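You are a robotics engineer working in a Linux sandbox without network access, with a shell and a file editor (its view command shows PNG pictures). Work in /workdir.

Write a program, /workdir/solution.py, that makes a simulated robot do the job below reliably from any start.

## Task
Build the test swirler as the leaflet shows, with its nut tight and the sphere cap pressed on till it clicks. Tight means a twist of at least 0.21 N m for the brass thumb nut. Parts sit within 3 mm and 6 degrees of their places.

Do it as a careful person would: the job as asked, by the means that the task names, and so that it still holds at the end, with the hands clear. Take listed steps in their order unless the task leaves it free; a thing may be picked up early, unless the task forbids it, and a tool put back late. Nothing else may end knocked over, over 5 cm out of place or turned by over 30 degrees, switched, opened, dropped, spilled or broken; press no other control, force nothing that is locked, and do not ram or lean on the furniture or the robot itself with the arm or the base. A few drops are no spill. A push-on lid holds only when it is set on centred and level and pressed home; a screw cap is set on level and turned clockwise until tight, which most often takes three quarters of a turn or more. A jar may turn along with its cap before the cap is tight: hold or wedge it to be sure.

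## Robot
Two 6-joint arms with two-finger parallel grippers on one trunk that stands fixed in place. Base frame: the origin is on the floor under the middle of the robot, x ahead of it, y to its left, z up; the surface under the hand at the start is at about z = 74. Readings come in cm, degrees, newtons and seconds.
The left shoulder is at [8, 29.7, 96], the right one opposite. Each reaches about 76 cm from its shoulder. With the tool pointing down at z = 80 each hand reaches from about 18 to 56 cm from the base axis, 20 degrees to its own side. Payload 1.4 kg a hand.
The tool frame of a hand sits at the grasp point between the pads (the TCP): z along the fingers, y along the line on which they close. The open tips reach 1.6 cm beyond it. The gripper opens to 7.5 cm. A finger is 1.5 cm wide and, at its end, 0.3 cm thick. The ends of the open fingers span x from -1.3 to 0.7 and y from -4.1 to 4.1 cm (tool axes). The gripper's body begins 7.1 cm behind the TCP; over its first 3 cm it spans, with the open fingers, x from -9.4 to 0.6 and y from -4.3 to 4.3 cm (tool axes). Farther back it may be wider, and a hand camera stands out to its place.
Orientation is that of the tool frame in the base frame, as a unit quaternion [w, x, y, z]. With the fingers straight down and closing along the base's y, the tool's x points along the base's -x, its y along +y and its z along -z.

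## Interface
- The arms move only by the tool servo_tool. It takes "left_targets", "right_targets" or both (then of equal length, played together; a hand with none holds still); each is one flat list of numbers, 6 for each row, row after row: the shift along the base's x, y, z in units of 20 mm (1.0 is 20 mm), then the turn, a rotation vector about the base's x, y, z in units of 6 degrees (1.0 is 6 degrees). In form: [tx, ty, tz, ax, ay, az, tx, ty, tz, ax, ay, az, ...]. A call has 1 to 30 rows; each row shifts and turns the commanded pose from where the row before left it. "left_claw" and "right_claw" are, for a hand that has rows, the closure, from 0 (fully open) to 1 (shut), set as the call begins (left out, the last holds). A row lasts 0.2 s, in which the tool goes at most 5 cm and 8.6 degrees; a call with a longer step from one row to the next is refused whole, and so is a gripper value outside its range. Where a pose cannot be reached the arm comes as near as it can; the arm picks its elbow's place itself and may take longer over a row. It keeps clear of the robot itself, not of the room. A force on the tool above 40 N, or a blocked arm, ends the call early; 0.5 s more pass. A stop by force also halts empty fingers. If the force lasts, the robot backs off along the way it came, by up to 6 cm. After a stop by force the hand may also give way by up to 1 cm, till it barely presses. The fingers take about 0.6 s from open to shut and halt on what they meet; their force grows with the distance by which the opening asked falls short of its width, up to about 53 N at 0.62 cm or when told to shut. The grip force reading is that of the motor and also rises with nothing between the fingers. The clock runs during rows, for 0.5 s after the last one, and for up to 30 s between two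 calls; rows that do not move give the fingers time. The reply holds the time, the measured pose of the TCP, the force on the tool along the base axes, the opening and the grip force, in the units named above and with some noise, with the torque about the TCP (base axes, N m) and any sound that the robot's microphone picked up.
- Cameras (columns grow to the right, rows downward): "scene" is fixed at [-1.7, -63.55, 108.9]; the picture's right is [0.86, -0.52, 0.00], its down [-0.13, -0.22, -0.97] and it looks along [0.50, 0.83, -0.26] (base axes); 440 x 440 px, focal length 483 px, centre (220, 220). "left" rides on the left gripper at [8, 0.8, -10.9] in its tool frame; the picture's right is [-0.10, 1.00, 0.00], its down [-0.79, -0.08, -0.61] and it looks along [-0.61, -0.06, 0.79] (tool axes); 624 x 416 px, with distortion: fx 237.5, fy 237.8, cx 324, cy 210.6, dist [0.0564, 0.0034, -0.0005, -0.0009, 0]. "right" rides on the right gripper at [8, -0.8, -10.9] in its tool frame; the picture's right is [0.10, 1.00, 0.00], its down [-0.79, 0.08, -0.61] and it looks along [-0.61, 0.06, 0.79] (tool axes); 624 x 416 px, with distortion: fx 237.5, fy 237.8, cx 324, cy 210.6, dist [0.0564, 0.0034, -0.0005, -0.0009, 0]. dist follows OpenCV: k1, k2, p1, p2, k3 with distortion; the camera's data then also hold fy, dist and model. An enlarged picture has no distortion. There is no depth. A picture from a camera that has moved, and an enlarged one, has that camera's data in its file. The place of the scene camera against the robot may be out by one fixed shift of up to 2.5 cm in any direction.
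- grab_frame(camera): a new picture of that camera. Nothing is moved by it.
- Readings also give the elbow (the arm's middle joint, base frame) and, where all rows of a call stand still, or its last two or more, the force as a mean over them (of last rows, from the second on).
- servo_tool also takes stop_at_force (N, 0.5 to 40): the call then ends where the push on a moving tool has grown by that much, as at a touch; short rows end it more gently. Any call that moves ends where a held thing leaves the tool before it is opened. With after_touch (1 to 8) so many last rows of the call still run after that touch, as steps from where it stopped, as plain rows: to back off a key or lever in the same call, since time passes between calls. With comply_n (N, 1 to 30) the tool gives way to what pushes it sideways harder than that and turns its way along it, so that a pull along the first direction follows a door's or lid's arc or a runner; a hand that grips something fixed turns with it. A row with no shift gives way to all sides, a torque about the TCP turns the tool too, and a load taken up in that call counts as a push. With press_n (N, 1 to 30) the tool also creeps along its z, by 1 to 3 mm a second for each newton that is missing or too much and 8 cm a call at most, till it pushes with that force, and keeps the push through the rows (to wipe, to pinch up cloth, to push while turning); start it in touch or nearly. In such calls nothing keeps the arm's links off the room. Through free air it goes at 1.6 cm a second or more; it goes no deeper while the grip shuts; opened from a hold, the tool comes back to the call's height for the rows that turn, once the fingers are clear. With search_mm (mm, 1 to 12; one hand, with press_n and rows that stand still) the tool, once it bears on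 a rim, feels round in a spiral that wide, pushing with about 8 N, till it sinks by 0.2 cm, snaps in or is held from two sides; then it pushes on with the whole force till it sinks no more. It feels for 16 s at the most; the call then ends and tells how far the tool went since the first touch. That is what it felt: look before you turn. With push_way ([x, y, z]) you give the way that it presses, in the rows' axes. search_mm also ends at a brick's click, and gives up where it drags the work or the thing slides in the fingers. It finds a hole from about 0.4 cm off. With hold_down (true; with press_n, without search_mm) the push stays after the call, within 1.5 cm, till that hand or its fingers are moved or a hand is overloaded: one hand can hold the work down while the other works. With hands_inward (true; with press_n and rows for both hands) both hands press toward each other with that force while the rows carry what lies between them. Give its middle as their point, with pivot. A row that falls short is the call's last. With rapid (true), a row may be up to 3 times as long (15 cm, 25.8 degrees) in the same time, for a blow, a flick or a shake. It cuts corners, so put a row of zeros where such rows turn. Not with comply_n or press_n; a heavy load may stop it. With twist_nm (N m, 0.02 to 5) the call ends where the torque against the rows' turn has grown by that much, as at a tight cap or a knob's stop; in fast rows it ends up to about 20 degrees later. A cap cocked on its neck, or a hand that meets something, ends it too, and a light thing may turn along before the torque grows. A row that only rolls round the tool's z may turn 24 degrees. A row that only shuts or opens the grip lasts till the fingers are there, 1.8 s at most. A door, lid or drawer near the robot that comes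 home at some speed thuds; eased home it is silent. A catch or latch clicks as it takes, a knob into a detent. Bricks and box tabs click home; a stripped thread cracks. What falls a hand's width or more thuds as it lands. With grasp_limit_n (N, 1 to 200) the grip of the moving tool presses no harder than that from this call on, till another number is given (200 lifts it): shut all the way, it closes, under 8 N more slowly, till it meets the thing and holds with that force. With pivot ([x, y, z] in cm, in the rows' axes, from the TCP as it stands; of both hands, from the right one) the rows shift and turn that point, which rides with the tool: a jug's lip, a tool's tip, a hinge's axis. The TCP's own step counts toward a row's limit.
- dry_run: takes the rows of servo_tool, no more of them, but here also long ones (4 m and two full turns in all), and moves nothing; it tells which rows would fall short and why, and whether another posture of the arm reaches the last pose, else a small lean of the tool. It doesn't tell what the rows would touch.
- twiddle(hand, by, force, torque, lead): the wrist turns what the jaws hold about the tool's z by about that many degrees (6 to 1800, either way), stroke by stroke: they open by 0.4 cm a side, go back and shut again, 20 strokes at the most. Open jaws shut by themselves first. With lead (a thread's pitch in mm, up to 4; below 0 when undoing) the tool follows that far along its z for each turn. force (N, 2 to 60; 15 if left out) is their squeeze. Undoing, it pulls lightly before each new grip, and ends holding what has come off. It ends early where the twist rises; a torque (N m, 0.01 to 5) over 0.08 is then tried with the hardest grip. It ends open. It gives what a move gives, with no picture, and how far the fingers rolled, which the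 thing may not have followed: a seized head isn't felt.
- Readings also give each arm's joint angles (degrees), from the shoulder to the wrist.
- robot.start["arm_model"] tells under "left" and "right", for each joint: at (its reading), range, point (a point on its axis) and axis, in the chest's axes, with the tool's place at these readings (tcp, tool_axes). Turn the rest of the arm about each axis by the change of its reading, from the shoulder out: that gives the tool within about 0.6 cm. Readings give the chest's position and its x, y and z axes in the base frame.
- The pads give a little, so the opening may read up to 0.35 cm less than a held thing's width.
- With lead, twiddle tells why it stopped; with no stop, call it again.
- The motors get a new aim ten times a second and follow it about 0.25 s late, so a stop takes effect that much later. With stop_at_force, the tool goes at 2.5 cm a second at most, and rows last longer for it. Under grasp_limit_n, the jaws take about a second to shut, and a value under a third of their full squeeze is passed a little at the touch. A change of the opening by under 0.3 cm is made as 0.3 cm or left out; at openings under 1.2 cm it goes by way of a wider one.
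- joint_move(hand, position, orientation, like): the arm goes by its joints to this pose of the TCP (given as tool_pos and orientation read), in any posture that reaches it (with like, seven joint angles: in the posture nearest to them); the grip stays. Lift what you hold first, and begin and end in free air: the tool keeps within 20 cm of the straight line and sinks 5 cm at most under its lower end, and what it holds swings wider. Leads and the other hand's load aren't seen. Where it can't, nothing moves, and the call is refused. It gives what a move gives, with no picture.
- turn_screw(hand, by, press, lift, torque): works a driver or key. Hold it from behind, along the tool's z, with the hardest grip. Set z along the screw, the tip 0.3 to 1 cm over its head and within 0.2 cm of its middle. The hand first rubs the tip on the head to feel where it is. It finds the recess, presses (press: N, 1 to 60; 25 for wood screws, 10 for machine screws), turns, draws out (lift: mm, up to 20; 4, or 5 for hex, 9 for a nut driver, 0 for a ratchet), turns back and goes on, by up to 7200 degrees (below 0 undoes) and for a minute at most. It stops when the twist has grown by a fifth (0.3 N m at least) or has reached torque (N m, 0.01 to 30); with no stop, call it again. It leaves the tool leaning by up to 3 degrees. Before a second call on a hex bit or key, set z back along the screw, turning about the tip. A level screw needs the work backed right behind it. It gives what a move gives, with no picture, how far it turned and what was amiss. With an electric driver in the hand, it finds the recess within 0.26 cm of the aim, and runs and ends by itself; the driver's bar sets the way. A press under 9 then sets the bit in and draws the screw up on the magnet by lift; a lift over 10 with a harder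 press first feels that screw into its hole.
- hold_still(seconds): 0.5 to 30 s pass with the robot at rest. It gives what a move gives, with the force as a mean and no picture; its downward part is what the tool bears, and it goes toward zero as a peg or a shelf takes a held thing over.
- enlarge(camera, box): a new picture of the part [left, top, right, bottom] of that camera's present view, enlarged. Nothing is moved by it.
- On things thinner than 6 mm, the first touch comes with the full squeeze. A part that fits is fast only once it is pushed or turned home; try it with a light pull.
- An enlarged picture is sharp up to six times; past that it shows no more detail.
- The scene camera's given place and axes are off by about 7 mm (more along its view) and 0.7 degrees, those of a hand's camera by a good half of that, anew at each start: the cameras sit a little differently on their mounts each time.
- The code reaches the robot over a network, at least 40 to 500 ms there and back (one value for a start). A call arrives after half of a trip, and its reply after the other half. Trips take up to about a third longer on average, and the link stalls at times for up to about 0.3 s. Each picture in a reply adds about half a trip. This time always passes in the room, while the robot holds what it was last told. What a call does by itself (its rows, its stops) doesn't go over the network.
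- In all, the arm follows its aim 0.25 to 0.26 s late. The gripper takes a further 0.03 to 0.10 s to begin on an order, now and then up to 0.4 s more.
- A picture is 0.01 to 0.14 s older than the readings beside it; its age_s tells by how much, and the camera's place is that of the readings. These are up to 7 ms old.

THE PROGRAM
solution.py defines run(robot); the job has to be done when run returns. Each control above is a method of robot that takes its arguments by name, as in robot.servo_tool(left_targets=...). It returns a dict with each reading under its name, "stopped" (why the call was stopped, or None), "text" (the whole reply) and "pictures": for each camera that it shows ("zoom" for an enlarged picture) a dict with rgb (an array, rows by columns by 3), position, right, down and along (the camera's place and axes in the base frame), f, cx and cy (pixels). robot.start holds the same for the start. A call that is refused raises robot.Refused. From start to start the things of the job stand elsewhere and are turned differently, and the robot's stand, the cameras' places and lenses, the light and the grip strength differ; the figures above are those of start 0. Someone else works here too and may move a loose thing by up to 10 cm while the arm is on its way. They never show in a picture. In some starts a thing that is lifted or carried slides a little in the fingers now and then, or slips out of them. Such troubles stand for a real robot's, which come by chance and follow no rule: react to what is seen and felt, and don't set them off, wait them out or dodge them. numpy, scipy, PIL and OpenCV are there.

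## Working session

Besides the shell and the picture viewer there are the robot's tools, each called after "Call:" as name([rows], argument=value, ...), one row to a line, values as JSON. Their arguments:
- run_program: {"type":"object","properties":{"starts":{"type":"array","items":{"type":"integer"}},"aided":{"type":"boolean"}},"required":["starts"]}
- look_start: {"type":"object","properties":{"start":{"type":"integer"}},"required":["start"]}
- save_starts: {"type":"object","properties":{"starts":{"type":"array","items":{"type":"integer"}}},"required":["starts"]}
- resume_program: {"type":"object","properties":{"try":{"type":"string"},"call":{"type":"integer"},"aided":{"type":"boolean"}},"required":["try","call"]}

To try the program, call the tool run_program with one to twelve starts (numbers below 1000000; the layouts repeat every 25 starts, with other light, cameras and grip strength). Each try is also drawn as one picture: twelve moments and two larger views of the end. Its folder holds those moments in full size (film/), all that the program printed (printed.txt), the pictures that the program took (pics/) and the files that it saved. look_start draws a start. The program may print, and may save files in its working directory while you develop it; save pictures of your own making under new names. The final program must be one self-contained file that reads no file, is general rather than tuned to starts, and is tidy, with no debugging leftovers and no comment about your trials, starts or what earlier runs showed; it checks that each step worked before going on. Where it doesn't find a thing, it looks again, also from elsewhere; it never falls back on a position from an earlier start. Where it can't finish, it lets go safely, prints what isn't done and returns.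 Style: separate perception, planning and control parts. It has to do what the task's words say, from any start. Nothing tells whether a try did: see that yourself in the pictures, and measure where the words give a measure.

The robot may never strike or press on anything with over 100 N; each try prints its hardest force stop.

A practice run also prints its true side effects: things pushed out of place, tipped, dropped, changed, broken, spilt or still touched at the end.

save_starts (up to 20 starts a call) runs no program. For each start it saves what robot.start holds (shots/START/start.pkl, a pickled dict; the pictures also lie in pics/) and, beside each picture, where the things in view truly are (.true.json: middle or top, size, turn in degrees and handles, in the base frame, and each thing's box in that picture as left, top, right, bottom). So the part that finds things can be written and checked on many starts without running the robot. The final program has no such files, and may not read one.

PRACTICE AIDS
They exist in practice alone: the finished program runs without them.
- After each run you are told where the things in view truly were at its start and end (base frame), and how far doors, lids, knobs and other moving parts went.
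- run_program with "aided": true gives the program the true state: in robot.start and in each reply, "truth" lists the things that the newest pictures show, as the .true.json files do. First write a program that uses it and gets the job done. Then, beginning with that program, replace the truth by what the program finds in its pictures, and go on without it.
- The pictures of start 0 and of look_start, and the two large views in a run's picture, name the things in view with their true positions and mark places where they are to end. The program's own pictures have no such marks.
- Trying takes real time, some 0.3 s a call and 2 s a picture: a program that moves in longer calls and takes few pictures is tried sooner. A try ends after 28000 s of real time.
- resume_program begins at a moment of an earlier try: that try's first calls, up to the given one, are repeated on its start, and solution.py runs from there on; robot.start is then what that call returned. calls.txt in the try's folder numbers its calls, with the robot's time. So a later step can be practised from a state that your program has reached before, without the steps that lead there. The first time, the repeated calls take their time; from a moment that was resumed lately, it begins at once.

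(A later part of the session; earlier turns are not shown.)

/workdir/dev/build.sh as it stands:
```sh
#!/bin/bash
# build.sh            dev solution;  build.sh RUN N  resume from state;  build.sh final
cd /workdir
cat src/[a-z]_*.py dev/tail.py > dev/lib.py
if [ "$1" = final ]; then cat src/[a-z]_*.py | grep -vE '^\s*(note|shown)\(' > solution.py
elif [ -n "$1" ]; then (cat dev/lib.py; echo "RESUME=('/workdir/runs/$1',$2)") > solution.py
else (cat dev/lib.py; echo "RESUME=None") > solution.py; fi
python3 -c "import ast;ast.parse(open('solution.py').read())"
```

Call:
run_program(starts=[3,9,10,11,0,2,4,5,6,8], aided=true)

```text
start 3: the program ran to its end; ended at 2740 s after 1060 calls; force stops 0; side effects: none; picture: runs/025_start3/film.png
truly, at the start (base frame, cm): swirler back plate middle [56.0, 13.5, 80.8], turned 110.0 degrees; swirler vane middle [43.5, 40.8, 76.5], turned -117.0 degrees; swirler vane middle [40.5, 34.7, 76.5], turned -117.0 degrees; swirler vane middle [46.9, 39.1, 76.5], turned -117.0 degrees; swirler vane middle [43.9, 33.0, 76.5], turned -117.0 degrees; swirler vane middle [50.3, 37.4, 76.5], turned -117.0 degrees; swirler vane middle [47.3, 31.3, 76.5], turned -117.0 degrees; swirler vane middle [53.7, 35.7, 76.5], turned -117.0 degrees; swirler vane middle [50.7, 29.6, 76.5], turned -117.0 degrees; swirler vane middle [57.1, 34.0, 76.5], turned -117.0 degrees; swirler hub middle [32.4, 23.7, 76.7], turned -63.0 degrees; swirler shroud middle [47.8, -7.7, 76.0], turned -178.0 degrees; neck plug middle [34.4, 10.8, 75.1], turned 79.0 degrees; clamp collar middle [62.1, -2.6, 74.4], turned 129.0 degrees; brass thumb nut middle [35.9, -20.7, 74.7], turned -1.0 degrees; sphere cap middle [35.6, -5.0, 75.0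], turned -29.0 degrees
truly, at the end (base frame, cm): swirler back plate middle [46.9, 18.4, 80.8], turned -132.0 degrees; swirler vane middle [43.8, 14.9, 76.5], turned 78.0 degrees; swirler vane middle [48.7, 22.7, 76.5], turned -82.0 degrees; swirler vane middle [42.3, 17.7, 76.5], turned 38.0 degrees; swirler vane middle [42.9, 20.8, 76.6], turned -2.0 degrees; swirler vane middle [51.1, 20.5, 76.5], turned -122.0 degrees; swirler hub middle [47.0, 18.3, 78.1], turned -169.0 degrees; swirler shroud middle [47.0, 17.2, 80.3], turned -153.0 degrees; neck plug middle [32.9, 3.9, 75.1], turned 59.0 degrees; clamp collar middle [62.1, -2.6, 74.4], turned 129.0 degrees; brass thumb nut middle [35.9, -20.7, 74.7], turned -1.0 degrees; sphere cap middle [35.6, -5.0, 75.0], turned -29.0 degrees; strap clamp middle [32.8, -45.7, 74.5], turned -90.0 degrees; locating dowel middle [39.1, -38.5, 77.2], turned -90.0 degrees; rest button middle [39.1, -33.5, 76.3], turned -90.0 degrees; clamp thumb nut middle [32.8, -54.5, 74.7], turned 180.0 degrees
truly, parts that move: door lever turns from 0 (shut) to 40 (open) degrees: -0 at the start, -0 to -0 on the way, -0 at the end
Trouble: the back plate is not where it was
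Trouble: the back plate is not where it was
Trouble: the back plate is not where it was
Trouble: the back plate is not where it was
Trouble: the back plate is not where it was
Trouble: the back plate is not where it was
Trouble: the back plate is not where it was
Trouble: the back plate is not where it was
Trouble: the back plate is not where it was
Trouble: the back plate is not where it was
Trouble: the back plate is not where it was
Trouble: the back plate is not where it was

start 9: the program ran to its end; ended at 1472 s after 671 calls; force stops 0; side effects: swirler shroud is still touched; picture: runs/025_start9/film.png
truly, at the start (base frame, cm): swirler back plate middle [62.5, 8.6, 80.8], turned -2.0 degrees; swirler vane middle [49.1, 32.9, 76.5], turned -104.0 degrees; swirler vane middle [47.4, 26.3, 76.5], turned -104.0 degrees; swirler vane middle [52.7, 32.0, 76.5], turned -104.0 degrees; swirler vane middle [51.1, 25.4, 76.5], turned -104.0 degrees; swirler vane middle [56.4, 31.1, 76.5], turned -104.0 degrees; swirler vane middle [54.8, 24.5, 76.5], turned -104.0 degrees; swirler vane middle [60.1, 30.2, 76.5], turned -104.0 degrees; swirler vane middle [58.5, 23.6, 76.5], turned -104.0 degrees; swirler vane middle [63.8, 29.3, 76.5], turned -104.0 degrees; swirler hub middle [50.2, 12.2, 76.7], turned 122.0 degrees; swirler shroud middle [54.5, -22.9, 76.0], turned -97.0 degrees; neck plug middle [37.9, 8.6, 75.1], turned -127.0 degrees; clamp collar middle [41.4, -8.0, 74.4], turned -151.0 degrees; brass thumb nut middle [47.8, -11.1, 74.7], turned -103.0 degrees; sphere cap middle [39.4, -20.1, 75.0], turned -55.0 degrees
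truly, at the end (base frame, cm): swirler back plate middle [39.3, 6.6, 80.8], turned 143.0 degrees; swirler vane middle [35.9, 3.4, 76.5], turned 73.0 degrees; swirler vane middle [38.2, 11.2, 76.5], turned -47.0 degrees; swirler vane middle [41.4, 10.8, 76.5], turned -87.0 degrees; swirler vane middle [35.6, 9.5, 76.5], turned -7.0 degrees; swirler vane middle [34.6, 6.4, 76.5], turned -147.0 degrees; swirler vane middle [43.7, 8.5, 76.5], turned -127.0 degrees; swirler vane middle [38.8, 2.0, 76.5], turned -67.0 degrees; swirler vane middle [43.9, 5.3, 76.5], turned 13.0 degrees; swirler vane middle [41.9, 2.7, 76.5], turned 154.0 degrees; swirler hub middle [39.3, 6.6, 78.1], turned -97.0 degrees; swirler shroud middle [23.7, -39.0, 96.1], turned -141.0 degrees; neck plug middle [51.5, -1.6, 75.1], turned -127.0 degrees; clamp collar middle [41.4, -8.0, 74.4], turned -151.0 degrees; brass thumb nut middle [47.8, -11.1, 74.7], turned -103.0 degrees; sphere cap middle [39.4, -20.1, 75.0], turned -55.0 degrees
Trouble: the fingers missed the vane
Trouble: the fingers missed the vane
Trouble: the fingers missed the vane
Trouble: the back plate is not where it was
Trouble: there is nowhere to leave the shroud
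Trouble: there is nowhere to leave the shroud
Trouble: there is nowhere to leave the shroud
Trouble: there is nowhere to leave the shroud
Trouble: there is nowhere to leave the shroud
Trouble: there is nowhere to leave the shroud
Trouble: there is nowhere to leave the shroud
Trouble: there is nowhere to leave the shroud

start 10: the program ran to its end; ended at 3179 s after 1309 calls; force stops 0; side effects: none; picture: runs/025_start10/film.png
truly, at the start (base frame, cm): swirler back plate middle [60.7, 12.6, 80.8], turned -9.0 degrees; swirler vane middle [46.9, 34.1, 76.5], turned -88.0 degrees; swirler vane middle [47.1, 27.3, 76.5], turned -88.0 degrees; swirler vane middle [50.7, 34.2, 76.5], turned -88.0 degrees; swirler vane middle [50.9, 27.4, 76.5], turned -88.0 degrees; swirler vane middle [54.5, 34.3, 76.5], turned -88.0 degrees; swirler vane middle [54.7, 27.5, 76.5], turned -88.0 degrees; swirler vane middle [58.3, 34.4, 76.5], turned -88.0 degrees; swirler vane middle [58.5, 27.6, 76.5], turned -88.0 degrees; swirler vane middle [62.1, 34.5, 76.5], turned -88.0 degrees; swirler hub middle [38.7, 26.2, 76.7], turned -31.0 degrees; swirler shroud middle [52.7, -5.9, 76.0], turned 3.0 degrees; neck plug middle [34.5, 13.5, 75.1], turned 5.0 degrees; clamp collar middle [34.5, -3.5, 74.4], turned 68.0 degrees; brass thumb nut middle [41.3, 5.1, 74.7], turned 64.0 degrees; sphere cap middle [45.8, 12.0, 75.0], turned 100.0 degrees
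truly, at the end (base frame, cm): swirler back plate middle [38.8, 15.9, 80.8], turned 136.0 degrees; swirler vane middle [38.3, 20.6, 76.5], turned 126.0 degrees; swirler vane middle [41.4, 19.8, 76.5], turned 86.0 degrees; swirler vane middle [35.4, 19.1, 76.5], turned 166.0 degrees; swirler hub middle [38.8, 15.9, 78.1], turned 101.0 degrees; swirler shroud middle [38.2, 16.2, 80.3], turned -26.0 degrees; neck plug middle [43.9, -3.3, 75.1], turned -76.0 degrees; clamp collar middle [32.6, -4.2, 74.4], turned 48.0 degrees; brass thumb nut middle [31.7, -11.0, 74.7], turned -16.0 degrees; sphere cap middle [48.0, 11.9, 75.0], turned 30.0 degrees; strap clamp middle [37.8, -45.7, 74.5], turned -90.0 degrees; locating dowel middle [44.1, -38.5, 77.2], turned -90.0 degrees; rest button middle [44.1, -33.5, 76.3], turned -90.0 degrees; clamp thumb nut middle [37.8, -54.5, 74.7], turned 180.0 degrees; short sphere post middle [49.3, -33.5, 77.7], turned -90.0 degrees; rest button middle [49.3, -38.5, 76.3], turned -90.0 degrees
Trouble: the rack is not where it was
Trouble: the neck plug is not where it was
Trouble: the back plate is not where it was
Trouble: the neck plug does not go in
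Trouble: the neck plug does not go in
Trouble: the neck plug does not go in
Trouble: the neck plug does not go in
Trouble: the neck plug does not go in
Trouble: the neck plug does not go in
Trouble: the neck plug does not go in
Trouble: the neck plug does not go in
Trouble: the neck plug does not go in

start 11: the program ran to its end; ended at 2333 s after 1099 calls; force stops 0; side effects: none; picture: runs/025_start11/film.png
truly, at the start (base frame, cm): swirler back plate middle [53.2, 13.6, 80.8], turned -100.0 degrees; swirler vane middle [39.6, 34.8, 76.5], turned -89.0 degrees; swirler vane middle [39.7, 28.0, 76.5], turned -89.0 degrees; swirler vane middle [43.4, 34.8, 76.5], turned -89.0 degrees; swirler vane middle [43.5, 28.0, 76.5], turned -89.0 degrees; swirler vane middle [47.2, 34.8, 76.5], turned -89.0 degrees; swirler vane middle [47.3, 28.0, 76.5], turned -89.0 degrees; swirler vane middle [51.0, 34.9, 76.5], turned -89.0 degrees; swirler vane middle [51.1, 28.1, 76.5], turned -89.0 degrees; swirler vane middle [54.8, 34.9, 76.5], turned -89.0 degrees; swirler hub middle [31.6, 39.3, 76.7], turned -33.0 degrees; swirler shroud middle [47.6, -7.3, 76.0], turned -127.0 degrees; neck plug middle [31.0, 3.0, 75.1], turned -15.0 degrees; clamp collar middle [28.9, -3.1, 74.4], turned 71.0 degrees; brass thumb nut middle [30.8, 19.6, 74.7], turned -147.0 degrees; sphere cap middle [41.4, 14.8, 75.0], turned -175.0 degrees
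truly, at the end (base frame, cm): swirler back plate middle [53.1, 13.5, 80.8], turned -99.0 degrees; swirler vane middle [49.5, 10.5, 76.5], turned 71.0 degrees; swirler vane middle [39.9, 27.8, 76.5], turned -89.0 degrees; swirler vane middle [54.5, 17.6, 76.9], turned -89.0 degrees; swirler vane middle [43.8, 27.8, 76.5], turned -89.0 degrees; swirler vane middle [39.9, 34.7, 76.5], turned -89.0 degrees; swirler vane middle [47.5, 28.0, 76.5], turned -90.0 degrees; swirler vane middle [51.3, 34.7, 76.5], turned -90.0 degrees; swirler vane middle [52.1, 18.1, 76.5], turned -49.0 degrees; swirler vane middle [55.1, 34.8, 76.5], turned -90.0 degrees; swirler hub middle [44.2, 30.5, 77.0], turned 66.0 degrees; swirler shroud middle [47.6, -7.3, 76.0], turned -127.0 degrees; neck plug middle [31.0, 3.0, 75.1], turned -15.0 degrees; clamp collar middle [28.9, -3.1, 74.4], turned 71.0 degrees; sphere cap middle [41.4, 14.8, 75.0], turned -175.0 degrees; strap clamp middle [32.8, -45.7, 74.5], turned -90.0 degrees
truly, parts that move: door lever turns from 0 (shut) to 40 (open) degrees: -0 at the start, -0 to -0 on the way, -0 at the end
Trouble: the left arm was stopped on its way
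Trouble: the vane is not where it was
Trouble: the fingers missed the vane
Trouble: the left arm was stopped on its way
Trouble: not to be found: vane
Trouble: the vane does not go in
Trouble: the vane does not go in
Trouble: the vane does not go in
Trouble: the vane does not go in
Trouble: the vane does not go in
Trouble: the vane does not go in
Trouble: the vane does not go in

start 0: the program ran to its end; ended at 1397 s after 637 calls; force stops 0; side effects: none; picture: runs/025_start0/film.png
truly, at the start (base frame, cm): swirler back plate middle [44.6, 13.3, 80.8], turned -177.0 degrees; swirler vane middle [39.5, 41.4, 76.5], turned -112.0 degrees; swirler vane middle [36.9, 35.1, 76.5], turned -112.0 degrees; swirler vane middle [43.0, 40.0, 76.5], turned -112.0 degrees; swirler vane middle [40.5, 33.7, 76.5], turned -112.0 degrees; swirler vane middle [46.6, 38.5, 76.5], turned -112.0 degrees; swirler vane middle [44.0, 32.2, 76.5], turned -112.0 degrees; swirler vane middle [50.1, 37.1, 76.5], turned -112.0 degrees; swirler vane middle [47.5, 30.8, 76.5], turned -112.0 degrees; swirler vane middle [53.6, 35.7, 76.5], turned -112.0 degrees; swirler hub middle [61.7, 17.5, 76.7], turned 96.0 degrees; swirler shroud middle [49.9, -5.6, 76.0], turned 76.0 degrees; neck plug middle [34.0, -13.4, 75.1], turned 98.0 degrees; clamp collar middle [49.4, -26.6, 74.4], turned 89.0 degrees; brass thumb nut middle [31.2, 6.3, 74.7], turned -164.0 degrees; sphere cap middle [37.8, -0.4, 75.0], turned 42.0 degrees
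truly, at the end (base frame, cm): swirler back plate middle [44.6, 13.3, 80.8], turned -177.0 degrees; swirler vane middle [41.4, 38.6, 75.6], turned -114.0 degrees; swirler vane middle [44.0, 8.6, 76.5], turned 113.0 degrees; swirler vane middle [53.4, 9.9, 74.2], turned 165.0 degrees; swirler vane middle [62.8, 23.6, 74.2], turned 72.0 degrees; swirler vane middle [43.5, 17.8, 76.5], turned -47.0 degrees; swirler vane middle [52.7, 7.4, 74.7], turned 22.0 degrees; swirler shroud middle [47.3, 9.1, 82.4], turned 89.0 degrees; neck plug middle [38.6, -6.6, 75.1], turned 152.0 degrees; clamp collar middle [32.2, -1.6, 74.4], turned 36.0 degrees; brass thumb nut middle [39.2, 12.6, 76.1], turned -49.0 degrees; sphere cap middle [39.7, 1.6, 75.0], turned 96.0 degrees; strap clamp middle [32.8, -45.7, 74.5], turned -90.0 degrees; locating dowel middle [39.1, -38.5, 77.2], turned -90.0 degrees; rest button middle [39.1, -33.5, 76.3], turned -90.0 degrees; clamp thumb nut middle [32.8, -54.5, 74.7], turned 180.0 degrees

start 2: the program ran to its end; ended at 979 s after 484 calls; force stops 0; side effects: none; picture: runs/025_start2/film.png
truly, at the start (base frame, cm): swirler back plate middle [45.4, 12.8, 80.8], turned -75.0 degrees; swirler vane middle [33.0, 40.8, 76.5], turned -108.0 degrees; swirler vane middle [30.9, 34.3, 76.5], turned -108.0 degrees; swirler vane middle [36.6, 39.6, 76.5], turned -108.0 degrees; swirler vane middle [34.5, 33.1, 76.5], turned -108.0 degrees; swirler vane middle [40.2, 38.4, 76.5], turned -108.0 degrees; swirler vane middle [38.1, 32.0, 76.5], turned -108.0 degrees; swirler vane middle [43.8, 37.3, 76.5], turned -108.0 degrees; swirler vane middle [41.7, 30.8, 76.5], turned -108.0 degrees; swirler vane middle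 [47.5, 36.1, 76.5], turned -108.0 degrees; swirler hub middle [60.9, 34.1, 76.7], turned 101.0 degrees; swirler shroud middle [54.5, -10.1, 76.0], turned 24.0 degrees; neck plug middle [30.2, 11.0, 75.1], turned 114.0 degrees; clamp collar middle [28.5, 1.7, 74.4], turned 149.0 degrees; brass thumb nut middle [31.1, -7.2, 74.7], turned -8.0 degrees; sphere cap middle [39.7, -17.3, 75.0], turned 171.0 degrees
truly, at the end (base frame, cm): swirler back plate middle [44.9, 12.4, 80.8], turned 108.0 degrees; swirler vane middle [37.9, 29.2, 75.6], turned 72.0 degrees; swirler vane middle [46.7, 16.8, 76.5], turned -82.0 degrees; swirler vane middle [43.5, 16.9, 76.5], turned -42.0 degrees; swirler vane middle [39.6, 12.5, 75.6], turned 1.0 degrees; swirler vane middle [49.1, 14.6, 76.5], turned -122.0 degrees; swirler vane middle [41.7, 9.0, 76.5], turned 78.0 degrees; swirler vane middle [40.9, 14.9, 76.5], turned -2.0 degrees; swirler vane middle [47.8, 24.6, 76.1], turned -108.0 degrees; swirler vane middle [34.2, 13.9, 74.2], turned 133.0 degrees; swirler hub middle [46.4, 8.6, 78.1], turned -81.0 degrees; swirler shroud middle [54.3, -7.8, 76.0], turned 29.0 degrees; neck plug middle [36.5, 4.2, 75.1], turned -97.0 degrees; clamp collar middle [37.2, -2.8, 74.4], turned 143.0 degrees; brass thumb nut middle [47.6, -2.7, 74.7], turned 85.0 degrees; sphere cap middle [30.7, -15.5, 75.0], turned -49.0 degrees

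start 4: the program ran to its end; ended at 1415 s after 642 calls; force stops 0; side effects: swirler hub was dropped, not set down; swirler shroud was dropped, not set down; swirler nut was dropped, not set down; picture: runs/025_start4/film.png
truly, at the start (base frame, cm): swirler back plate middle [51.2, 10.0, 80.8], turned -155.0 degrees; swirler vane middle [47.7, 40.1, 76.5], turned -108.0 degrees; swirler vane middle [45.6, 33.6, 76.5], turned -108.0 degrees; swirler vane middle [51.3, 38.9, 76.5], turned -108.0 degrees; swirler vane middle [49.2, 32.4, 76.5], turned -108.0 degrees; swirler vane middle [54.9, 37.7, 76.5], turned -108.0 degrees; swirler vane middle [52.8, 31.2, 76.5], turned -108.0 degrees; swirler vane middle [58.5, 36.5, 76.5], turned -108.0 degrees; swirler vane middle [56.4, 30.0, 76.5], turned -108.0 degrees; swirler vane middle [62.1, 35.3, 76.5], turned -108.0 degrees; swirler hub middle [34.4, 39.3, 76.7], turned 6.0 degrees; swirler shroud middle [49.4, -16.1, 76.0], turned 52.0 degrees; neck plug middle [33.8, 3.6, 75.1], turned -165.0 degrees; clamp collar middle [28.7, 16.5, 74.4], turned -171.0 degrees; brass thumb nut middle [35.8, 21.4, 74.7], turned 154.0 degrees; sphere cap middle [35.2, -25.0, 75.0], turned 97.0 degrees
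truly, at the end (base frame, cm): swirler back plate middle [43.4, 12.2, 80.8], turned -157.0 degrees; swirler vane middle [47.0, 31.8, 77.5], turned -87.0 degrees; swirler vane middle [46.9, 15.4, 76.5], turned -107.0 degrees; swirler vane middle [53.5, 17.2, 76.1], turned -135.0 degrees; swirler vane middle [44.6, 16.0, 75.6], turned -107.0 degrees; swirler vane middle [57.1, 37.7, 75.6], turned -113.0 degrees; swirler vane middle [43.1, 8.1, 75.6], turned 127.0 degrees; swirler vane middle [38.2, 13.8, 77.5], turned -131.0 degrees; swirler vane middle [48.8, 24.5, 76.1], turned -116.0 degrees; swirler vane middle [40.2, 11.0, 75.6], turned 38.0 degrees; swirler hub middle [52.2, -6.4, 75.6], turned -4.0 degrees; swirler shroud middle [39.0, 3.5, 76.0], turned -84.0 degrees; neck plug middle [29.8, 11.5, 75.1], turned -144.0 degrees; clamp collar middle [41.6, 7.0, 77.8], turned -116.0 degrees; brass thumb nut middle [47.9, 10.5, 76.1], turned 143.0 degrees; sphere cap middle [35.2, -25.0, 75.0], turned 97.0 degrees

start 5: the program ran to its end; ended at 990 s after 497 calls; force stops 0; side effects: none; picture: runs/025_start5/film.png
truly, at the start (base frame, cm): swirler back plate middle [58.6, 9.3, 80.8], turned -174.0 degrees; swirler vane middle [43.8, 34.8, 76.5], turned -91.0 degrees; swirler vane middle [43.7, 28.0, 76.5], turned -91.0 degrees; swirler vane middle [47.6, 34.7, 76.5], turned -91.0 degrees; swirler vane middle [47.5, 27.9, 76.5], turned -91.0 degrees; swirler vane middle [51.4, 34.6, 76.5], turned -91.0 degrees; swirler vane middle [51.3, 27.8, 76.5], turned -91.0 degrees; swirler vane middle [55.2, 34.5, 76.5], turned -91.0 degrees; swirler vane middle [55.1, 27.7, 76.5], turned -91.0 degrees; swirler vane middle [59.0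, 34.4, 76.5], turned -91.0 degrees; swirler hub middle [39.5, 12.3, 76.7], turned -174.0 degrees; swirler shroud middle [59.1, -8.5, 76.0], turned -78.0 degrees; neck plug middle [37.8, -7.8, 75.1], turned 139.0 degrees; clamp collar middle [46.0, 2.0, 74.4], turned -101.0 degrees; brass thumb nut middle [44.7, -15.8, 74.7], turned 92.0 degrees; sphere cap middle [41.5, 2.5, 75.0], turned -123.0 degrees
truly, at the end (base frame, cm): swirler back plate middle [44.3, 13.1, 80.8], turned -179.0 degrees; swirler vane middle [40.6, 16.0, 76.5], turned -9.0 degrees; swirler vane middle [42.1, 29.3, 75.6], turned -133.0 degrees; swirler vane middle [46.5, 32.3, 77.5], turned -78.0 degrees; swirler vane middle [48.6, 12.3, 77.5], turned 161.0 degrees; swirler vane middle [46.5, 17.2, 76.5], turned -89.0 degrees; swirler vane middle [46.7, 9.0, 76.5], turned 151.0 degrees; swirler vane middle [54.7, 30.6, 77.2], turned 91.0 degrees; swirler vane middle [40.6, 10.0, 76.5], turned 71.0 degrees; swirler vane middle [42.2, 10.6, 77.2], turned -161.0 degrees; swirler hub middle [44.3, 13.1, 78.1], turned 1.0 degrees; swirler shroud middle [58.1, -7.1, 76.0], turned -74.0 degrees; neck plug middle [44.6, -3.1, 75.1], turned 138.0 degrees; clamp collar middle [43.2, 0.9, 74.4], turned 88.0 degrees; brass thumb nut middle [45.4, -18.0, 74.7], turned 112.0 degrees; door lever middle [8.9, 47.2, 102.1], turned to -0.0 degrees (shut 0.0, open 40.0)
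truly, parts that move: door lever turns from 0 (shut) to 40 (open) degrees: -0 at the start, -0 to -0 on the way, -0 at the end

start 6: the program ran to its end; ended at 1002 s after 479 calls; force stops 0; side effects: none; picture: runs/025_start6/film.png
truly, at the start (base frame, cm): swirler back plate middle [53.9, 12.3, 80.8], turned 152.0 degrees; swirler vane middle [44.9, 35.4, 76.5], turned -91.0 degrees; swirler vane middle [44.7, 28.6, 76.5], turned -91.0 degrees; swirler vane middle [48.7, 35.3, 76.5], turned -91.0 degrees; swirler vane middle [48.5, 28.5, 76.5], turned -91.0 degrees; swirler vane middle [52.5, 35.2, 76.5], turned -91.0 degrees; swirler vane middle [52.3, 28.4, 76.5], turned -91.0 degrees; swirler vane middle [56.3, 35.2, 76.5], turned -91.0 degrees; swirler vane middle [56.1, 28.4, 76.5], turned -91.0 degrees; swirler vane middle [60.1, 35.1, 76.5], turned -91.0 degrees; swirler hub middle [36.5, 37.3, 76.7], turned -69.0 degrees; swirler shroud middle [48.0, -7.2, 76.0], turned -92.0 degrees; neck plug middle [43.1, -19.7, 75.1], turned -134.0 degrees; clamp collar middle [38.2, 12.9, 74.4], turned 92.0 degrees; brass thumb nut middle [32.6, -20.0, 74.7], turned 100.0 degrees; sphere cap middle [57.0, -19.6, 75.0], turned 47.0 degrees
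truly, at the end (base frame, cm): swirler back plate middle [35.1, 2.9, 80.8], turned 129.0 degrees; swirler vane middle [39.8, 3.6, 76.5], turned -141.0 degrees; swirler vane middle [44.6, 7.2, 74.2], turned 134.0 degrees; swirler vane middle [35.2, 7.5, 76.5], turned -61.0 degrees; swirler vane middle [46.7, 11.3, 74.2], turned 145.0 degrees; swirler vane middle [31.1, 0.6, 76.5], turned -120.0 degrees; swirler vane middle [33.5, -1.5, 76.5], turned -80.0 degrees; swirler vane middle [39.5, -11.5, 74.2], turned 97.0 degrees; swirler hub middle [35.2, 17.7, 76.7], turned -152.0 degrees; swirler shroud middle [39.5, -4.1, 78.9], turned -88.0 degrees; neck plug middle [70.3, -2.0, 75.6], turned -150.0 degrees; clamp collar middle [36.3, 3.8, 75.8], turned 71.0 degrees; brass thumb nut middle [34.5, -18.6, 74.7], turned 94.0 degrees; sphere cap middle [57.0, -19.6, 75.0], turned 47.0 degrees; strap clamp middle [32.8, -45.7, 74.5], turned -90.0 degrees; locating dowel middle [39.1, -38.5, 77.2], turned -90.0 degrees
truly, parts that move: door lever turns from 0 (shut) to 40 (open) degrees: -0 at the start, -0 to -0 on the way, -0 at the end

start 8: the program ran to its end; ended at 1131 s after 587 calls; force stops 0; side effects: swirler tip on the floor; picture: runs/025_start8/film.png
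truly, at the start (base frame, cm): swirler back plate middle [49.9, 7.2, 80.8], turned 87.0 degrees; swirler vane middle [45.6, 31.1, 76.5], turned -95.0 degrees; swirler vane middle [45.1, 24.3, 76.5], turned -95.0 degrees; swirler vane middle [49.4, 30.8, 76.5], turned -95.0 degrees; swirler vane middle [48.9, 24.0, 76.5], turned -95.0 degrees; swirler vane middle [53.2, 30.5, 76.5], turned -95.0 degrees; swirler vane middle [52.6, 23.7, 76.5], turned -95.0 degrees; swirler vane middle [57.0, 30.1, 76.5], turned -95.0 degrees; swirler vane middle [56.4, 23.4, 76.5], turned -95.0 degrees; swirler vane middle [60.8, 29.8, 76.5], turned -95.0 degrees; swirler hub middle [37.9, 31.3, 76.7], turned 37.0 degrees; swirler shroud middle [39.3, -15.8, 76.0], turned 36.0 degrees; neck plug middle [32.6, 17.8, 75.1], turned 135.0 degrees; clamp collar middle [53.3, -9.5, 74.4], turned 34.0 degrees; brass thumb nut middle [31.1, 7.1, 74.7], turned -154.0 degrees; sphere cap middle [37.2, 2.4, 75.0], turned 76.0 degrees
truly, at the end (base frame, cm): swirler back plate middle [42.8, 10.9, 80.8], turned 81.0 degrees; swirler vane middle [47.4, 10.9, 76.5], turned -149.0 degrees; swirler vane middle [46.3, 13.9, 76.5], turned -109.0 degrees; swirler vane middle [47.7, 12.8, 77.5], turned -146.0 degrees; swirler vane middle [52.7, 15.2, 74.2], turned -19.0 degrees; swirler vane middle [46.9, -0.6, 74.2], turned -65.0 degrees; swirler vane middle [43.6, 6.2, 76.5], turned -49.0 degrees; swirler vane middle [38.4, 9.2, 76.5], turned -129.0 degrees; swirler vane middle [40.6, 6.8, 76.5], turned 91.0 degrees; swirler vane middle [46.4, 7.9, 76.5], turned -9.0 degrees; swirler hub middle [40.2, 23.2, 75.6], turned -19.0 degrees; swirler shroud middle [42.2, -9.5, 76.0], turned 40.0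 degrees; neck plug middle [31.9, 16.8, 75.1], turned 141.0 degrees; clamp collar middle [55.1, -1.5, 74.4], turned 33.0 degrees; brass thumb nut middle [32.8, -4.7, 74.7], turned 32.0 degrees; sphere cap middle [25.5, 22.6, 1.0], turned 61.0 degrees
truly, parts that move: door lever turns from 0 (shut) to 40 (open) degrees: -0 at the start, -0 to -0 on the way, -0 at the end
```

```bash
cd /workdir; dev/build.sh; for s in 3 9 10 11; do echo == $s; grep -hE 'FEEL|TROUBLE|HEARD|home|seated' runs/025_start$s/notes.txt | sed -E 's/ +/ /g; s/\* FEEL//' | cut -c1-230 | head -34; done
```

```text
== 3
189  hub off 0.33 travel 12.2 before [0.40 0.10 12.29] after [1.02 0.21 12.08 -4.76 0.51 0.52] t 17.10 | None | : [[1.0, 0.0, 0.0002], [0.0, 1.0, 0.0], [-0.0002, 0.0, 1.0]]
201 home [-0.07 -0.01 0.10 -0.07 -0.00 -0.10] [-1.0, 0.6, 1.8]
204 seated [0.01 -0.04 0.05 0.04 0.06 -0.00]
224  vane off 0.38 travel 1.0 before [0.39 0.14 1.08] after [0.37 -0.13 0.96 0.48 -0.92 -0.10] t 17.30 | None | : [[1.0, 0.0, 0.0001], [0.0, 1.0, 0.0], [-0.0001, 0.0, 1.0]]
237 seated [0.06 0.00 0.19 -0.12 0.42 0.23]
257  vane off 0.31 travel 1.0 before [-0.02 -0.29 0.85] after [-0.11 -0.61 0.74 -0.15 -2.14 0.12] t 17.70 | None | : [[1.0, 0.0, 0.0001], [0.0, 1.0, 0.0], [-0.0001, 0.0, 1.0]]
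258 home [-0.09 -0.66 0.64 -0.15 -2.14 0.12]
272 seated [0.04 -0.05 0.17 -0.28 0.29 0.24]
294  vane off 0.41 travel 1.0 before [-0.19 0.05 0.98] after [0.13 0.38 -0.07 -0.97 0.61 -0.06] t 18.30 | None | : [[1.0, 0.0, 0.0001], [0.0, 1.0, 0.0001], [-0.0001, -0.0001, 1.0]]
295 home [0.14 0.38 -0.07 -0.97 0.61 -0.06]
298 seated [0.05 0.04 0.16 4.88 0.51 0.08]
311 !! TROUBLE the back plate is not where it was
345  vane off 0.49 travel 1.0 before [0.05 -0.48 0.86] after [0.06 -0.27 0.67 -2.67 0.83 0.14] t 17.30 | None | : [[1.0, 0.0, 0.0001], [0.0, 1.0, 0.0001], [-0.0001, -0.0001, 1.0]]
346 home [0.10 -0.27 0.58 -2.73 0.93 0.14]
360 seated [0.06 0.07 0.06 -0.02 0.87 1.05]
380  vane off 0.34 travel 1.0 before [-0.06 -0.43 1.02] after [0.05 -0.47 0.80 -2.42 2.08 0.08] t 17.50 | None | : [[1.0, 0.0, 0.0002], [0.0, 1.0, 0.0], [-0.0002, 0.0, 1.0]]
381 home [0.06 -0.45 0.74 -2.42 2.08 0.08]
395 seated [0.05 -0.01 0.20 0.34 0.45 0.76]
414  vane off 0.35 travel 1.0 before [-0.11 0.34 1.09] after [0.21 0.22 0.04 0.45 1.19 -0.02] t 17.80 | None | : [[1.0, 0.0, 0.0001], [0.0, 1.0, 0.0], [-0.0001, 0.0, 1.0]]
415 home [0.21 0.20 0.00 0.61 1.14 -0.03]
418 seated [0.07 0.01 0.19 4.28 0.51 0.06]
438  vane off 0.41 travel 1.0 before [0.33 -0.30 0.91] after [0.56 -0.12 0.75 -1.79 -1.08 -0.62] t 17.50 | None | : [[1.0, 0.0, 0.0001], [0.0, 1.0, 0.0], [-0.0001, 0.0, 1.0]]
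439 home [0.56 -0.13 0.67 -1.79 -1.08 -0.62]
451 seated [-0.02 -0.01 0.08 0.45 -0.31 -0.20]
471  vane off 0.44 travel 1.0 before [0.52 0.02 0.98] after [0.37 -0.40 0.86 0.53 -2.99 0.06] t 17.50 | None | : [[1.0, 0.0, 0.0001], [0.0, 1.0, 0.0001], [-0.0001, -0.0001, 1.0]]
491 seated [0.03 -0.03 0.10 0.71 -0.17 -0.34]
509  vane off 0.42 travel 1.0 before [0.21 0.42 1.04] after [0.45 0.23 0.98 0.63 -2.93 0.36] t 17.50 | None | : [[1.0, 0.0, 0.0002], [0.0, 1.0, 0.0001], [-0.0002, -0.0001, 1.0]]
520 seated [-0.13 0.09 0.13 2.17 -0.15 -0.20]
540  vane off 0.33 travel 1.0 before [-0.03 -0.39 1.12] after [0.19 -0.41 1.04 0.40 1.01 0.02] t 17.30 | None | : [[1.0, 0.0, 0.0001], [0.0, 1.0, 0.0], [-0.0001, 0.0, 1.0]]
561 seated [0.03 -0.01 0.10 0.18 0.46 0.47]
577  vane off 0.45 travel 1.0 before [-0.35 0.11 1.06] after [-0.31 -0.26 0.94 3.12 -0.70 -1.18] t 17.40 | None | : [[1.0, 0.0, 0.0001], [0.0, 1.0, 0.0001], [-0.0001, -0.0001, 1.0]]
588 seated [-0.10 0.05 -0.19 -0.39 0.09 0.09]
625  vane off 0.37 travel 1.0 before [0.42 -0.34 1.08] after [0.47 -0.89 0.98 1.98 -0.99 0.07] t 17.50 | None | : [[1.0, 0.0, 0.0001], [0.0, 1.0, 0.0], [-0.0001, 0.0, 1.0]]
646 seated [0.02 -0.01 0.17 0.11 0.09 0.83]
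== 9
146  hub off 0.34 travel 12.2 before [0.26 -0.21 12.25] after [0.41 -0.89 12.14 3.04 -3.69 0.01] t 17.20 | None | stops so far: 1
159 home [-0.04 -0.09 0.02 0.03 -0.32 -0.02] [-0.7, -0.6, 0.4]
162 seated [0.03 0.01 0.08 -0.15 0.06 -0.00]
182  vane off 0.48 travel 1.0 before [-0.05 -0.46 1.07] after [-0.13 -0.86 1.06 0.85 0.34 0.14] t 17.20 | None | stops so far: 1
204 seated [0.03 0.02 0.13 -0.09 0.37 0.09]
221  vane off 0.29 travel 1.0 before [-0.12 -0.05 0.85] after [0.04 0.20 -0.09 -1.20 0.26 0.05] t 17.30 | None | stops so far: 1
222 home [0.04 0.22 -0.10 -1.31 0.14 0.05]
225 seated [0.05 -0.00 0.13 3.94 0.54 0.18]
244  vane off 0.46 travel 1.0 before [0.56 -0.12 1.01] after [0.71 -0.28 0.93 1.60 0.09 0.24] t 17.10 | None | stops so far: 1
256 seated [0.02 0.03 0.12 0.05 0.20 0.09]
275  vane off 0.44 travel 1.0 before [-0.16 0.41 1.14] after [0.09 0.38 1.09 -0.21 2.20 0.04] t 16.90 | None | stops so far: 1
299 seated [0.03 -0.02 0.08 0.26 0.14 -0.11]
318  vane off 0.50 travel 1.0 before [0.51 -0.12 0.89] after [0.79 -0.12 0.82 -3.20 2.64 -0.10] t 17.80 | None | stops so far: 1
330 seated [-0.04 -0.00 0.35 -0.13 -1.17 0.17]
350  vane off 0.40 travel 1.0 before [-0.05 -0.54 1.09] after [-0.20 -0.94 1.05 1.44 -1.38 0.30] t 17.20 | None | stops so far: 1
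362 seated [0.06 -0.03 0.14 0.06 0.35 0.26]
380  vane off 0.41 travel 1.0 before [-0.12 0.17 0.80] after [-0.07 -0.24 -0.14 0.23 -4.40 0.61] t 17.90 | None | stops so far: 1
381 home [-0.07 -0.25 -0.18 0.25 -4.29 0.61]
384 seated [0.05 -0.04 -0.40 0.98 0.65 0.55]
393 !! TROUBLE the fingers missed the vane
423 !! TROUBLE the fingers missed the vane
463  vane off 0.45 travel 1.0 before [-0.44 0.06 1.04] after [-0.07 -0.05 0.07 0.10 -0.14 0.02] t 7.70 | stopped in row 3 (left hand): it sank and bears again, or is held from two sides; the commanded pose is now the measured one 
464 home [-0.06 -0.08 0.03 -0.01 -0.17 0.02]
467 seated [-0.02 -0.01 0.16 -0.19 -0.25 0.10]
484  vane off 0.29 travel 1.0 before [0.24 0.31 0.87] after [0.54 0.13 0.77 -0.66 -2.96 -0.29] t 17.30 | None | stops so far: 1
485 home [0.63 0.11 0.70 -0.83 -3.30 -0.32]
498 seated [0.02 0.09 0.06 0.74 -0.23 0.16]
532  vane off 0.33 travel 1.0 before [0.16 0.23 1.00] after [0.11 0.12 0.18 -0.43 0.01 -0.02] t 3.20 | stopped in row 3 (left hand): it sank and bears again, or is held from two sides; the commanded pose is now the measured one | 
533 home [0.16 0.11 0.06 -0.58 -0.02 -0.02]
536 seated [-0.02 0.03 0.08 -0.03 -0.27 -0.17]
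554  vane off 0.42 travel 1.0 before [-0.17 0.20 0.78] after [0.16 0.22 -0.39 -2.12 -7.19 -0.25] t 18.00 | None | stops so far: 1
555 home [0.16 0.19 -0.38 -1.85 -7.12 -0.29]
558 seated [-0.02 0.01 -0.10 -0.39 0.00 0.25]
572 !! TROUBLE the fingers missed the vane
== 10
154  hub off 0.33 travel 12.2 before [0.39 -0.13 12.25] after [0.88 -0.25 12.12 4.26 0.45 -0.90] t 17.40 | None | : [[1.0, 0.0, 0.0001], [0.0, 1.0, 0.0], [-0.0001, 0.0, 1.0]]
164 home [0.10 -0.07 0.05 0.17 0.17 0.12] [-1.2, 0.2, 2.3]
167 seated [0.01 0.04 0.05 -0.06 0.02 -0.00]
186  vane off 0.31 travel 1.0 before [-0.28 -0.09 1.12] after [0.03 0.25 0.22 -2.44 -0.73 0.03] t 15.40 | stopped in row 3 (left hand): it sank and bears again, or is held from two sides; the commanded pose is now the measured one
187 home [0.05 0.28 0.13 -2.36 -0.87 -0.11]
190 seated [-0.03 -0.01 0.15 -0.15 -0.49 0.22]
207  vane off 0.47 travel 1.0 before [-0.18 -0.43 1.05] after [-0.14 -0.83 0.98 1.13 0.59 0.32] t 17.20 | None | : [[1.0, 0.0, 0.0001], [0.0, 1.0, 0.0], [-0.0001, 0.0, 1.0]]
217 seated [-0.03 0.01 0.13 0.07 -0.50 0.84]
235  vane off 0.35 travel 1.0 before [0.25 -0.38 1.06] after [0.04 -0.89 1.06 1.19 -2.20 -0.09] t 17.40 | None | : [[1.0, 0.0, 0.0001], [0.0, 1.0, 0.0], [-0.0001, 0.0, 1.0]]
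247 seated [-0.02 0.03 0.01 0.50 -0.44 0.07]
267  vane off 0.49 travel 1.0 before [0.30 -0.38 1.06] after [0.63 -0.12 1.04 -0.71 -0.72 -0.15] t 17.20 | None | : [[1.0, 0.0, 0.0001], [0.0, 1.0, 0.0001], [-0.0001, -0.0001, 1.0]]
277 seated [-0.03 0.01 0.16 0.34 -0.22 0.64]
297  vane off 0.48 travel 1.0 before [0.29 0.44 1.01] after [0.51 0.27 0.97 0.12 0.91 -0.03] t 17.30 | None | : [[1.0, 0.0, 0.0002], [0.0, 1.0, 0.0], [-0.0002, 0.0, 1.0]]
321 seated [-0.04 0.03 0.06 0.01 -0.21 -0.06]
338  vane off 0.35 travel 1.0 before [-0.35 -0.02 1.00] after [-0.13 -0.14 0.11 0.69 -1.34 0.04] t 8.50 | stopped in row 3 (left hand): it sank and bears again, or is held from two sides; the commanded pose is now the measured one
339 home [-0.12 -0.18 0.04 0.65 -1.49 0.04]
342 seated [-0.04 0.00 0.08 -0.14 -0.41 0.93]
363  vane off 0.41 travel 1.0 before [0.15 0.44 1.00] after [0.45 0.23 0.87 1.12 -1.06 0.43] t 17.60 | None | : [[1.0, 0.0, 0.0002], [0.0, 1.0, 0.0001], [-0.0002, -0.0001, 1.0]]
375 seated [-0.09 0.10 -0.21 -0.82 0.20 -0.07]
395  vane off 0.33 travel 1.0 before [0.34 0.28 1.03] after [0.49 -0.07 1.03 -0.39 -0.09 0.23] t 17.00 | None | : [[1.0, 0.0, 0.0001], [0.0, 1.0, 0.0], [-0.0001, 0.0, 1.0]]
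408 seated [0.02 -0.03 0.09 -0.02 0.18 0.19]
427  vane off 0.31 travel 1.0 before [0.20 0.37 0.94] after [0.45 0.23 0.90 0.35 -0.36 0.36] t 17.50 | None | : [[1.0, 0.0, 0.0002], [0.0, 1.0, 0.0001], [-0.0002, -0.0001, 1.0]]
439 seated [-0.07 0.14 -0.12 2.03 0.02 0.24]
455  vane off 0.42 travel 1.0 before [-0.16 0.28 0.92] after [0.29 0.70 0.79 -1.18 -3.77 -0.42] t 17.20 | None | : [[1.0, 0.0, 0.0001], [0.0, 1.0, 0.0001], [-0.0001, -0.0001, 1.0]]
456 home [0.50 0.65 0.95 -0.44 -4.50 -0.47]
467 seated [-0.02 0.02 0.12 -0.23 -0.28 0.09]
484  vane off 0.31 travel 1.0 before [-0.01 0.30 1.07] after [0.02 -0.16 1.02 3.01 -7.53 1.77] t 17.40 | None | : [[1.0, 0.0, 0.0001], [0.0, 1.0, 0.0], [-0.0001, 0.0, 1.0]]
487 !! TROUBLE the rack is not where it was
520  vane off 0.38 travel 1.0 before [-0.32 0.10 0.94] after [-0.40 -0.24 0.02 1.52 -6.15 0.58] t 18.40 | None | : [[1.0, 0.0, 0.0001], [0.0, 1.0, 0.0001], [-0.0001, -0.0001, 1.0]]
521 home [-0.40 -0.25 -0.01 1.52 -6.15 0.58]
524 seated [0.06 -0.05 -0.33 0.85 0.69 0.68]
544  vane off 0.36 travel 1.0 before [-0.28 -0.01 0.73] after [-0.15 -0.23 -0.12 0.80 -2.18 0.44] t 8.30 | stopped in row 3 (left hand): it sank and bears again, or is held from two sides; the commanded pose is now the measured on
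545 home [-0.13 -0.23 -0.23 0.90 -2.17 0.56]
548 seated [0.10 0.01 -0.10 -0.54 -0.05 0.53]
== 11
118  hub off 0.39 travel 12.2 before [0.41 0.22 12.14] after [0.89 0.06 11.94 -4.71 -1.01 0.12] t 17.30 | None | : [[1.0, 0.0, 0.0002], [0.0, 1.0, 0.0], [-0.0002, 0.0, 1.0]]
119 home [2.13 -0.18 -0.23 -4.34 -3.00 0.19]
122 seated None
124 !! TROUBLE the left arm was stopped on its way
127 !! TROUBLE the vane is not where it was
157 !! TROUBLE the fingers missed the vane
199  vane off 0.29 travel 1.0 before [-0.21 -0.19 1.20] after [0.05 0.06 0.32 -0.62 -0.57 -0.23] t 10.00 | stopped in row 3 (left hand): it sank and bears again, or is held from two sides; the commanded pose is now the measured on
200 home [0.07 0.00 0.20 -0.65 -0.73 -0.23]
203 seated [0.02 -0.01 0.14 0.18 0.50 0.81]
223  vane off 0.48 travel 1.0 before [0.29 0.37 0.99] after [0.53 0.05 0.90 -0.45 1.39 -0.22] t 17.50 | None | : [[1.0, 0.0, 0.0002], [0.0, 1.0, 0.0], [-0.0002, 0.0, 1.0]]
237 seated [0.01 -0.02 0.11 0.54 -0.02 -0.02]
247 !! TROUBLE the left arm was stopped on its way
334 !! TROUBLE not to be found: vane
427  vane off 0.42 travel 1.0 before [0.51 -0.11 1.07] after [0.34 -0.56 0.94 -0.26 -4.59 0.57] t 17.50 | None | : [[1.0, 0.0, 0.0002], [0.0, 1.0, 0.0], [-0.0002, 0.0, 1.0]]
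478 !! TROUBLE the vane does not go in
490  vane off 0.32 travel 1.0 before [0.52 -0.08 0.84] after [0.78 -0.25 0.80 0.00 0.46 0.01] t 17.30 | None | : [[1.0, 0.0, 0.0001], [0.0, 1.0, 0.0001], [-0.0001, -0.0001, 1.0]]
491 home [0.81 -0.28 0.69 0.00 0.30 0.01]
512 seated [0.07 0.05 -0.02 0.31 0.60 1.18]
530  vane off 0.46 travel 1.0 before [0.22 0.32 1.11] after [0.12 0.01 1.00 -0.54 -4.19 0.57] t 17.70 | None | : [[1.0, 0.0, 0.0001], [0.0, 1.0, 0.0], [-0.0001, 0.0, 1.0]]
581 !! TROUBLE the vane does not go in
592  vane off 0.33 travel 1.0 before [0.40 -0.21 0.93] after [0.39 -0.38 0.85 0.74 -2.84 0.31] t 17.30 | None | : [[1.0, 0.0, 0.0001], [0.0, 1.0, 0.0001], [-0.0001, -0.0001, 1.0]]
604 seated [0.03 0.07 0.06 0.07 0.13 0.81]
625  vane off 0.38 travel 1.0 before [0.08 0.26 1.18] after [0.01 -0.11 1.07 -0.63 -3.13 0.79] t 17.50 | None | : [[1.0, 0.0, 0.0001], [0.0, 1.0, 0.0], [-0.0001, 0.0, 1.0]]
681 !! TROUBLE the vane does not go in
693  vane off 0.41 travel 1.0 before [0.37 -0.35 0.93] after [0.62 -0.48 0.87 -0.17 0.16 -0.27] t 17.10 | None | : [[1.0, 0.0, 0.0001], [0.0, 1.0, 0.0001], [-0.0001, -0.0001, 1.0]]
716 seated [0.06 0.08 0.01 0.23 0.55 0.69]
734  vane off 0.46 travel 1.0 before [0.65 0.05 0.95] after [0.47 -0.42 0.83 -0.52 -4.14 0.68] t 17.70 | None | : [[1.0, 0.0, 0.0001], [0.0, 1.0, 0.0], [-0.0001, 0.0, 1.0]]
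786 !! TROUBLE the vane does not go in
796  vane off 0.28 travel 1.0 before [0.42 0.27 0.72] after [0.62 0.03 0.61 -0.24 -0.32 0.07] t 17.50 | None | : [[1.0, 0.0, 0.0001], [0.0, 1.0, 0.0001], [-0.0001, -0.0001, 1.0]]
797 home [0.64 0.04 0.56 -0.24 -0.32 0.07]
808 seated [0.03 0.07 0.05 0.19 0.06 0.85]
829  vane off 0.47 travel 1.0 before [0.06 -0.08 1.03] after [0.26 -0.47 0.77 -0.04 -2.15 0.51] t 17.60 | None | : [[1.0, 0.0, 0.0002], [0.0, 1.0, 0.0], [-0.0002, 0.0, 1.0]]
830 home [0.26 -0.48 0.68 -0.12 -2.23 0.51]
885 !! TROUBLE the vane does not go in
```

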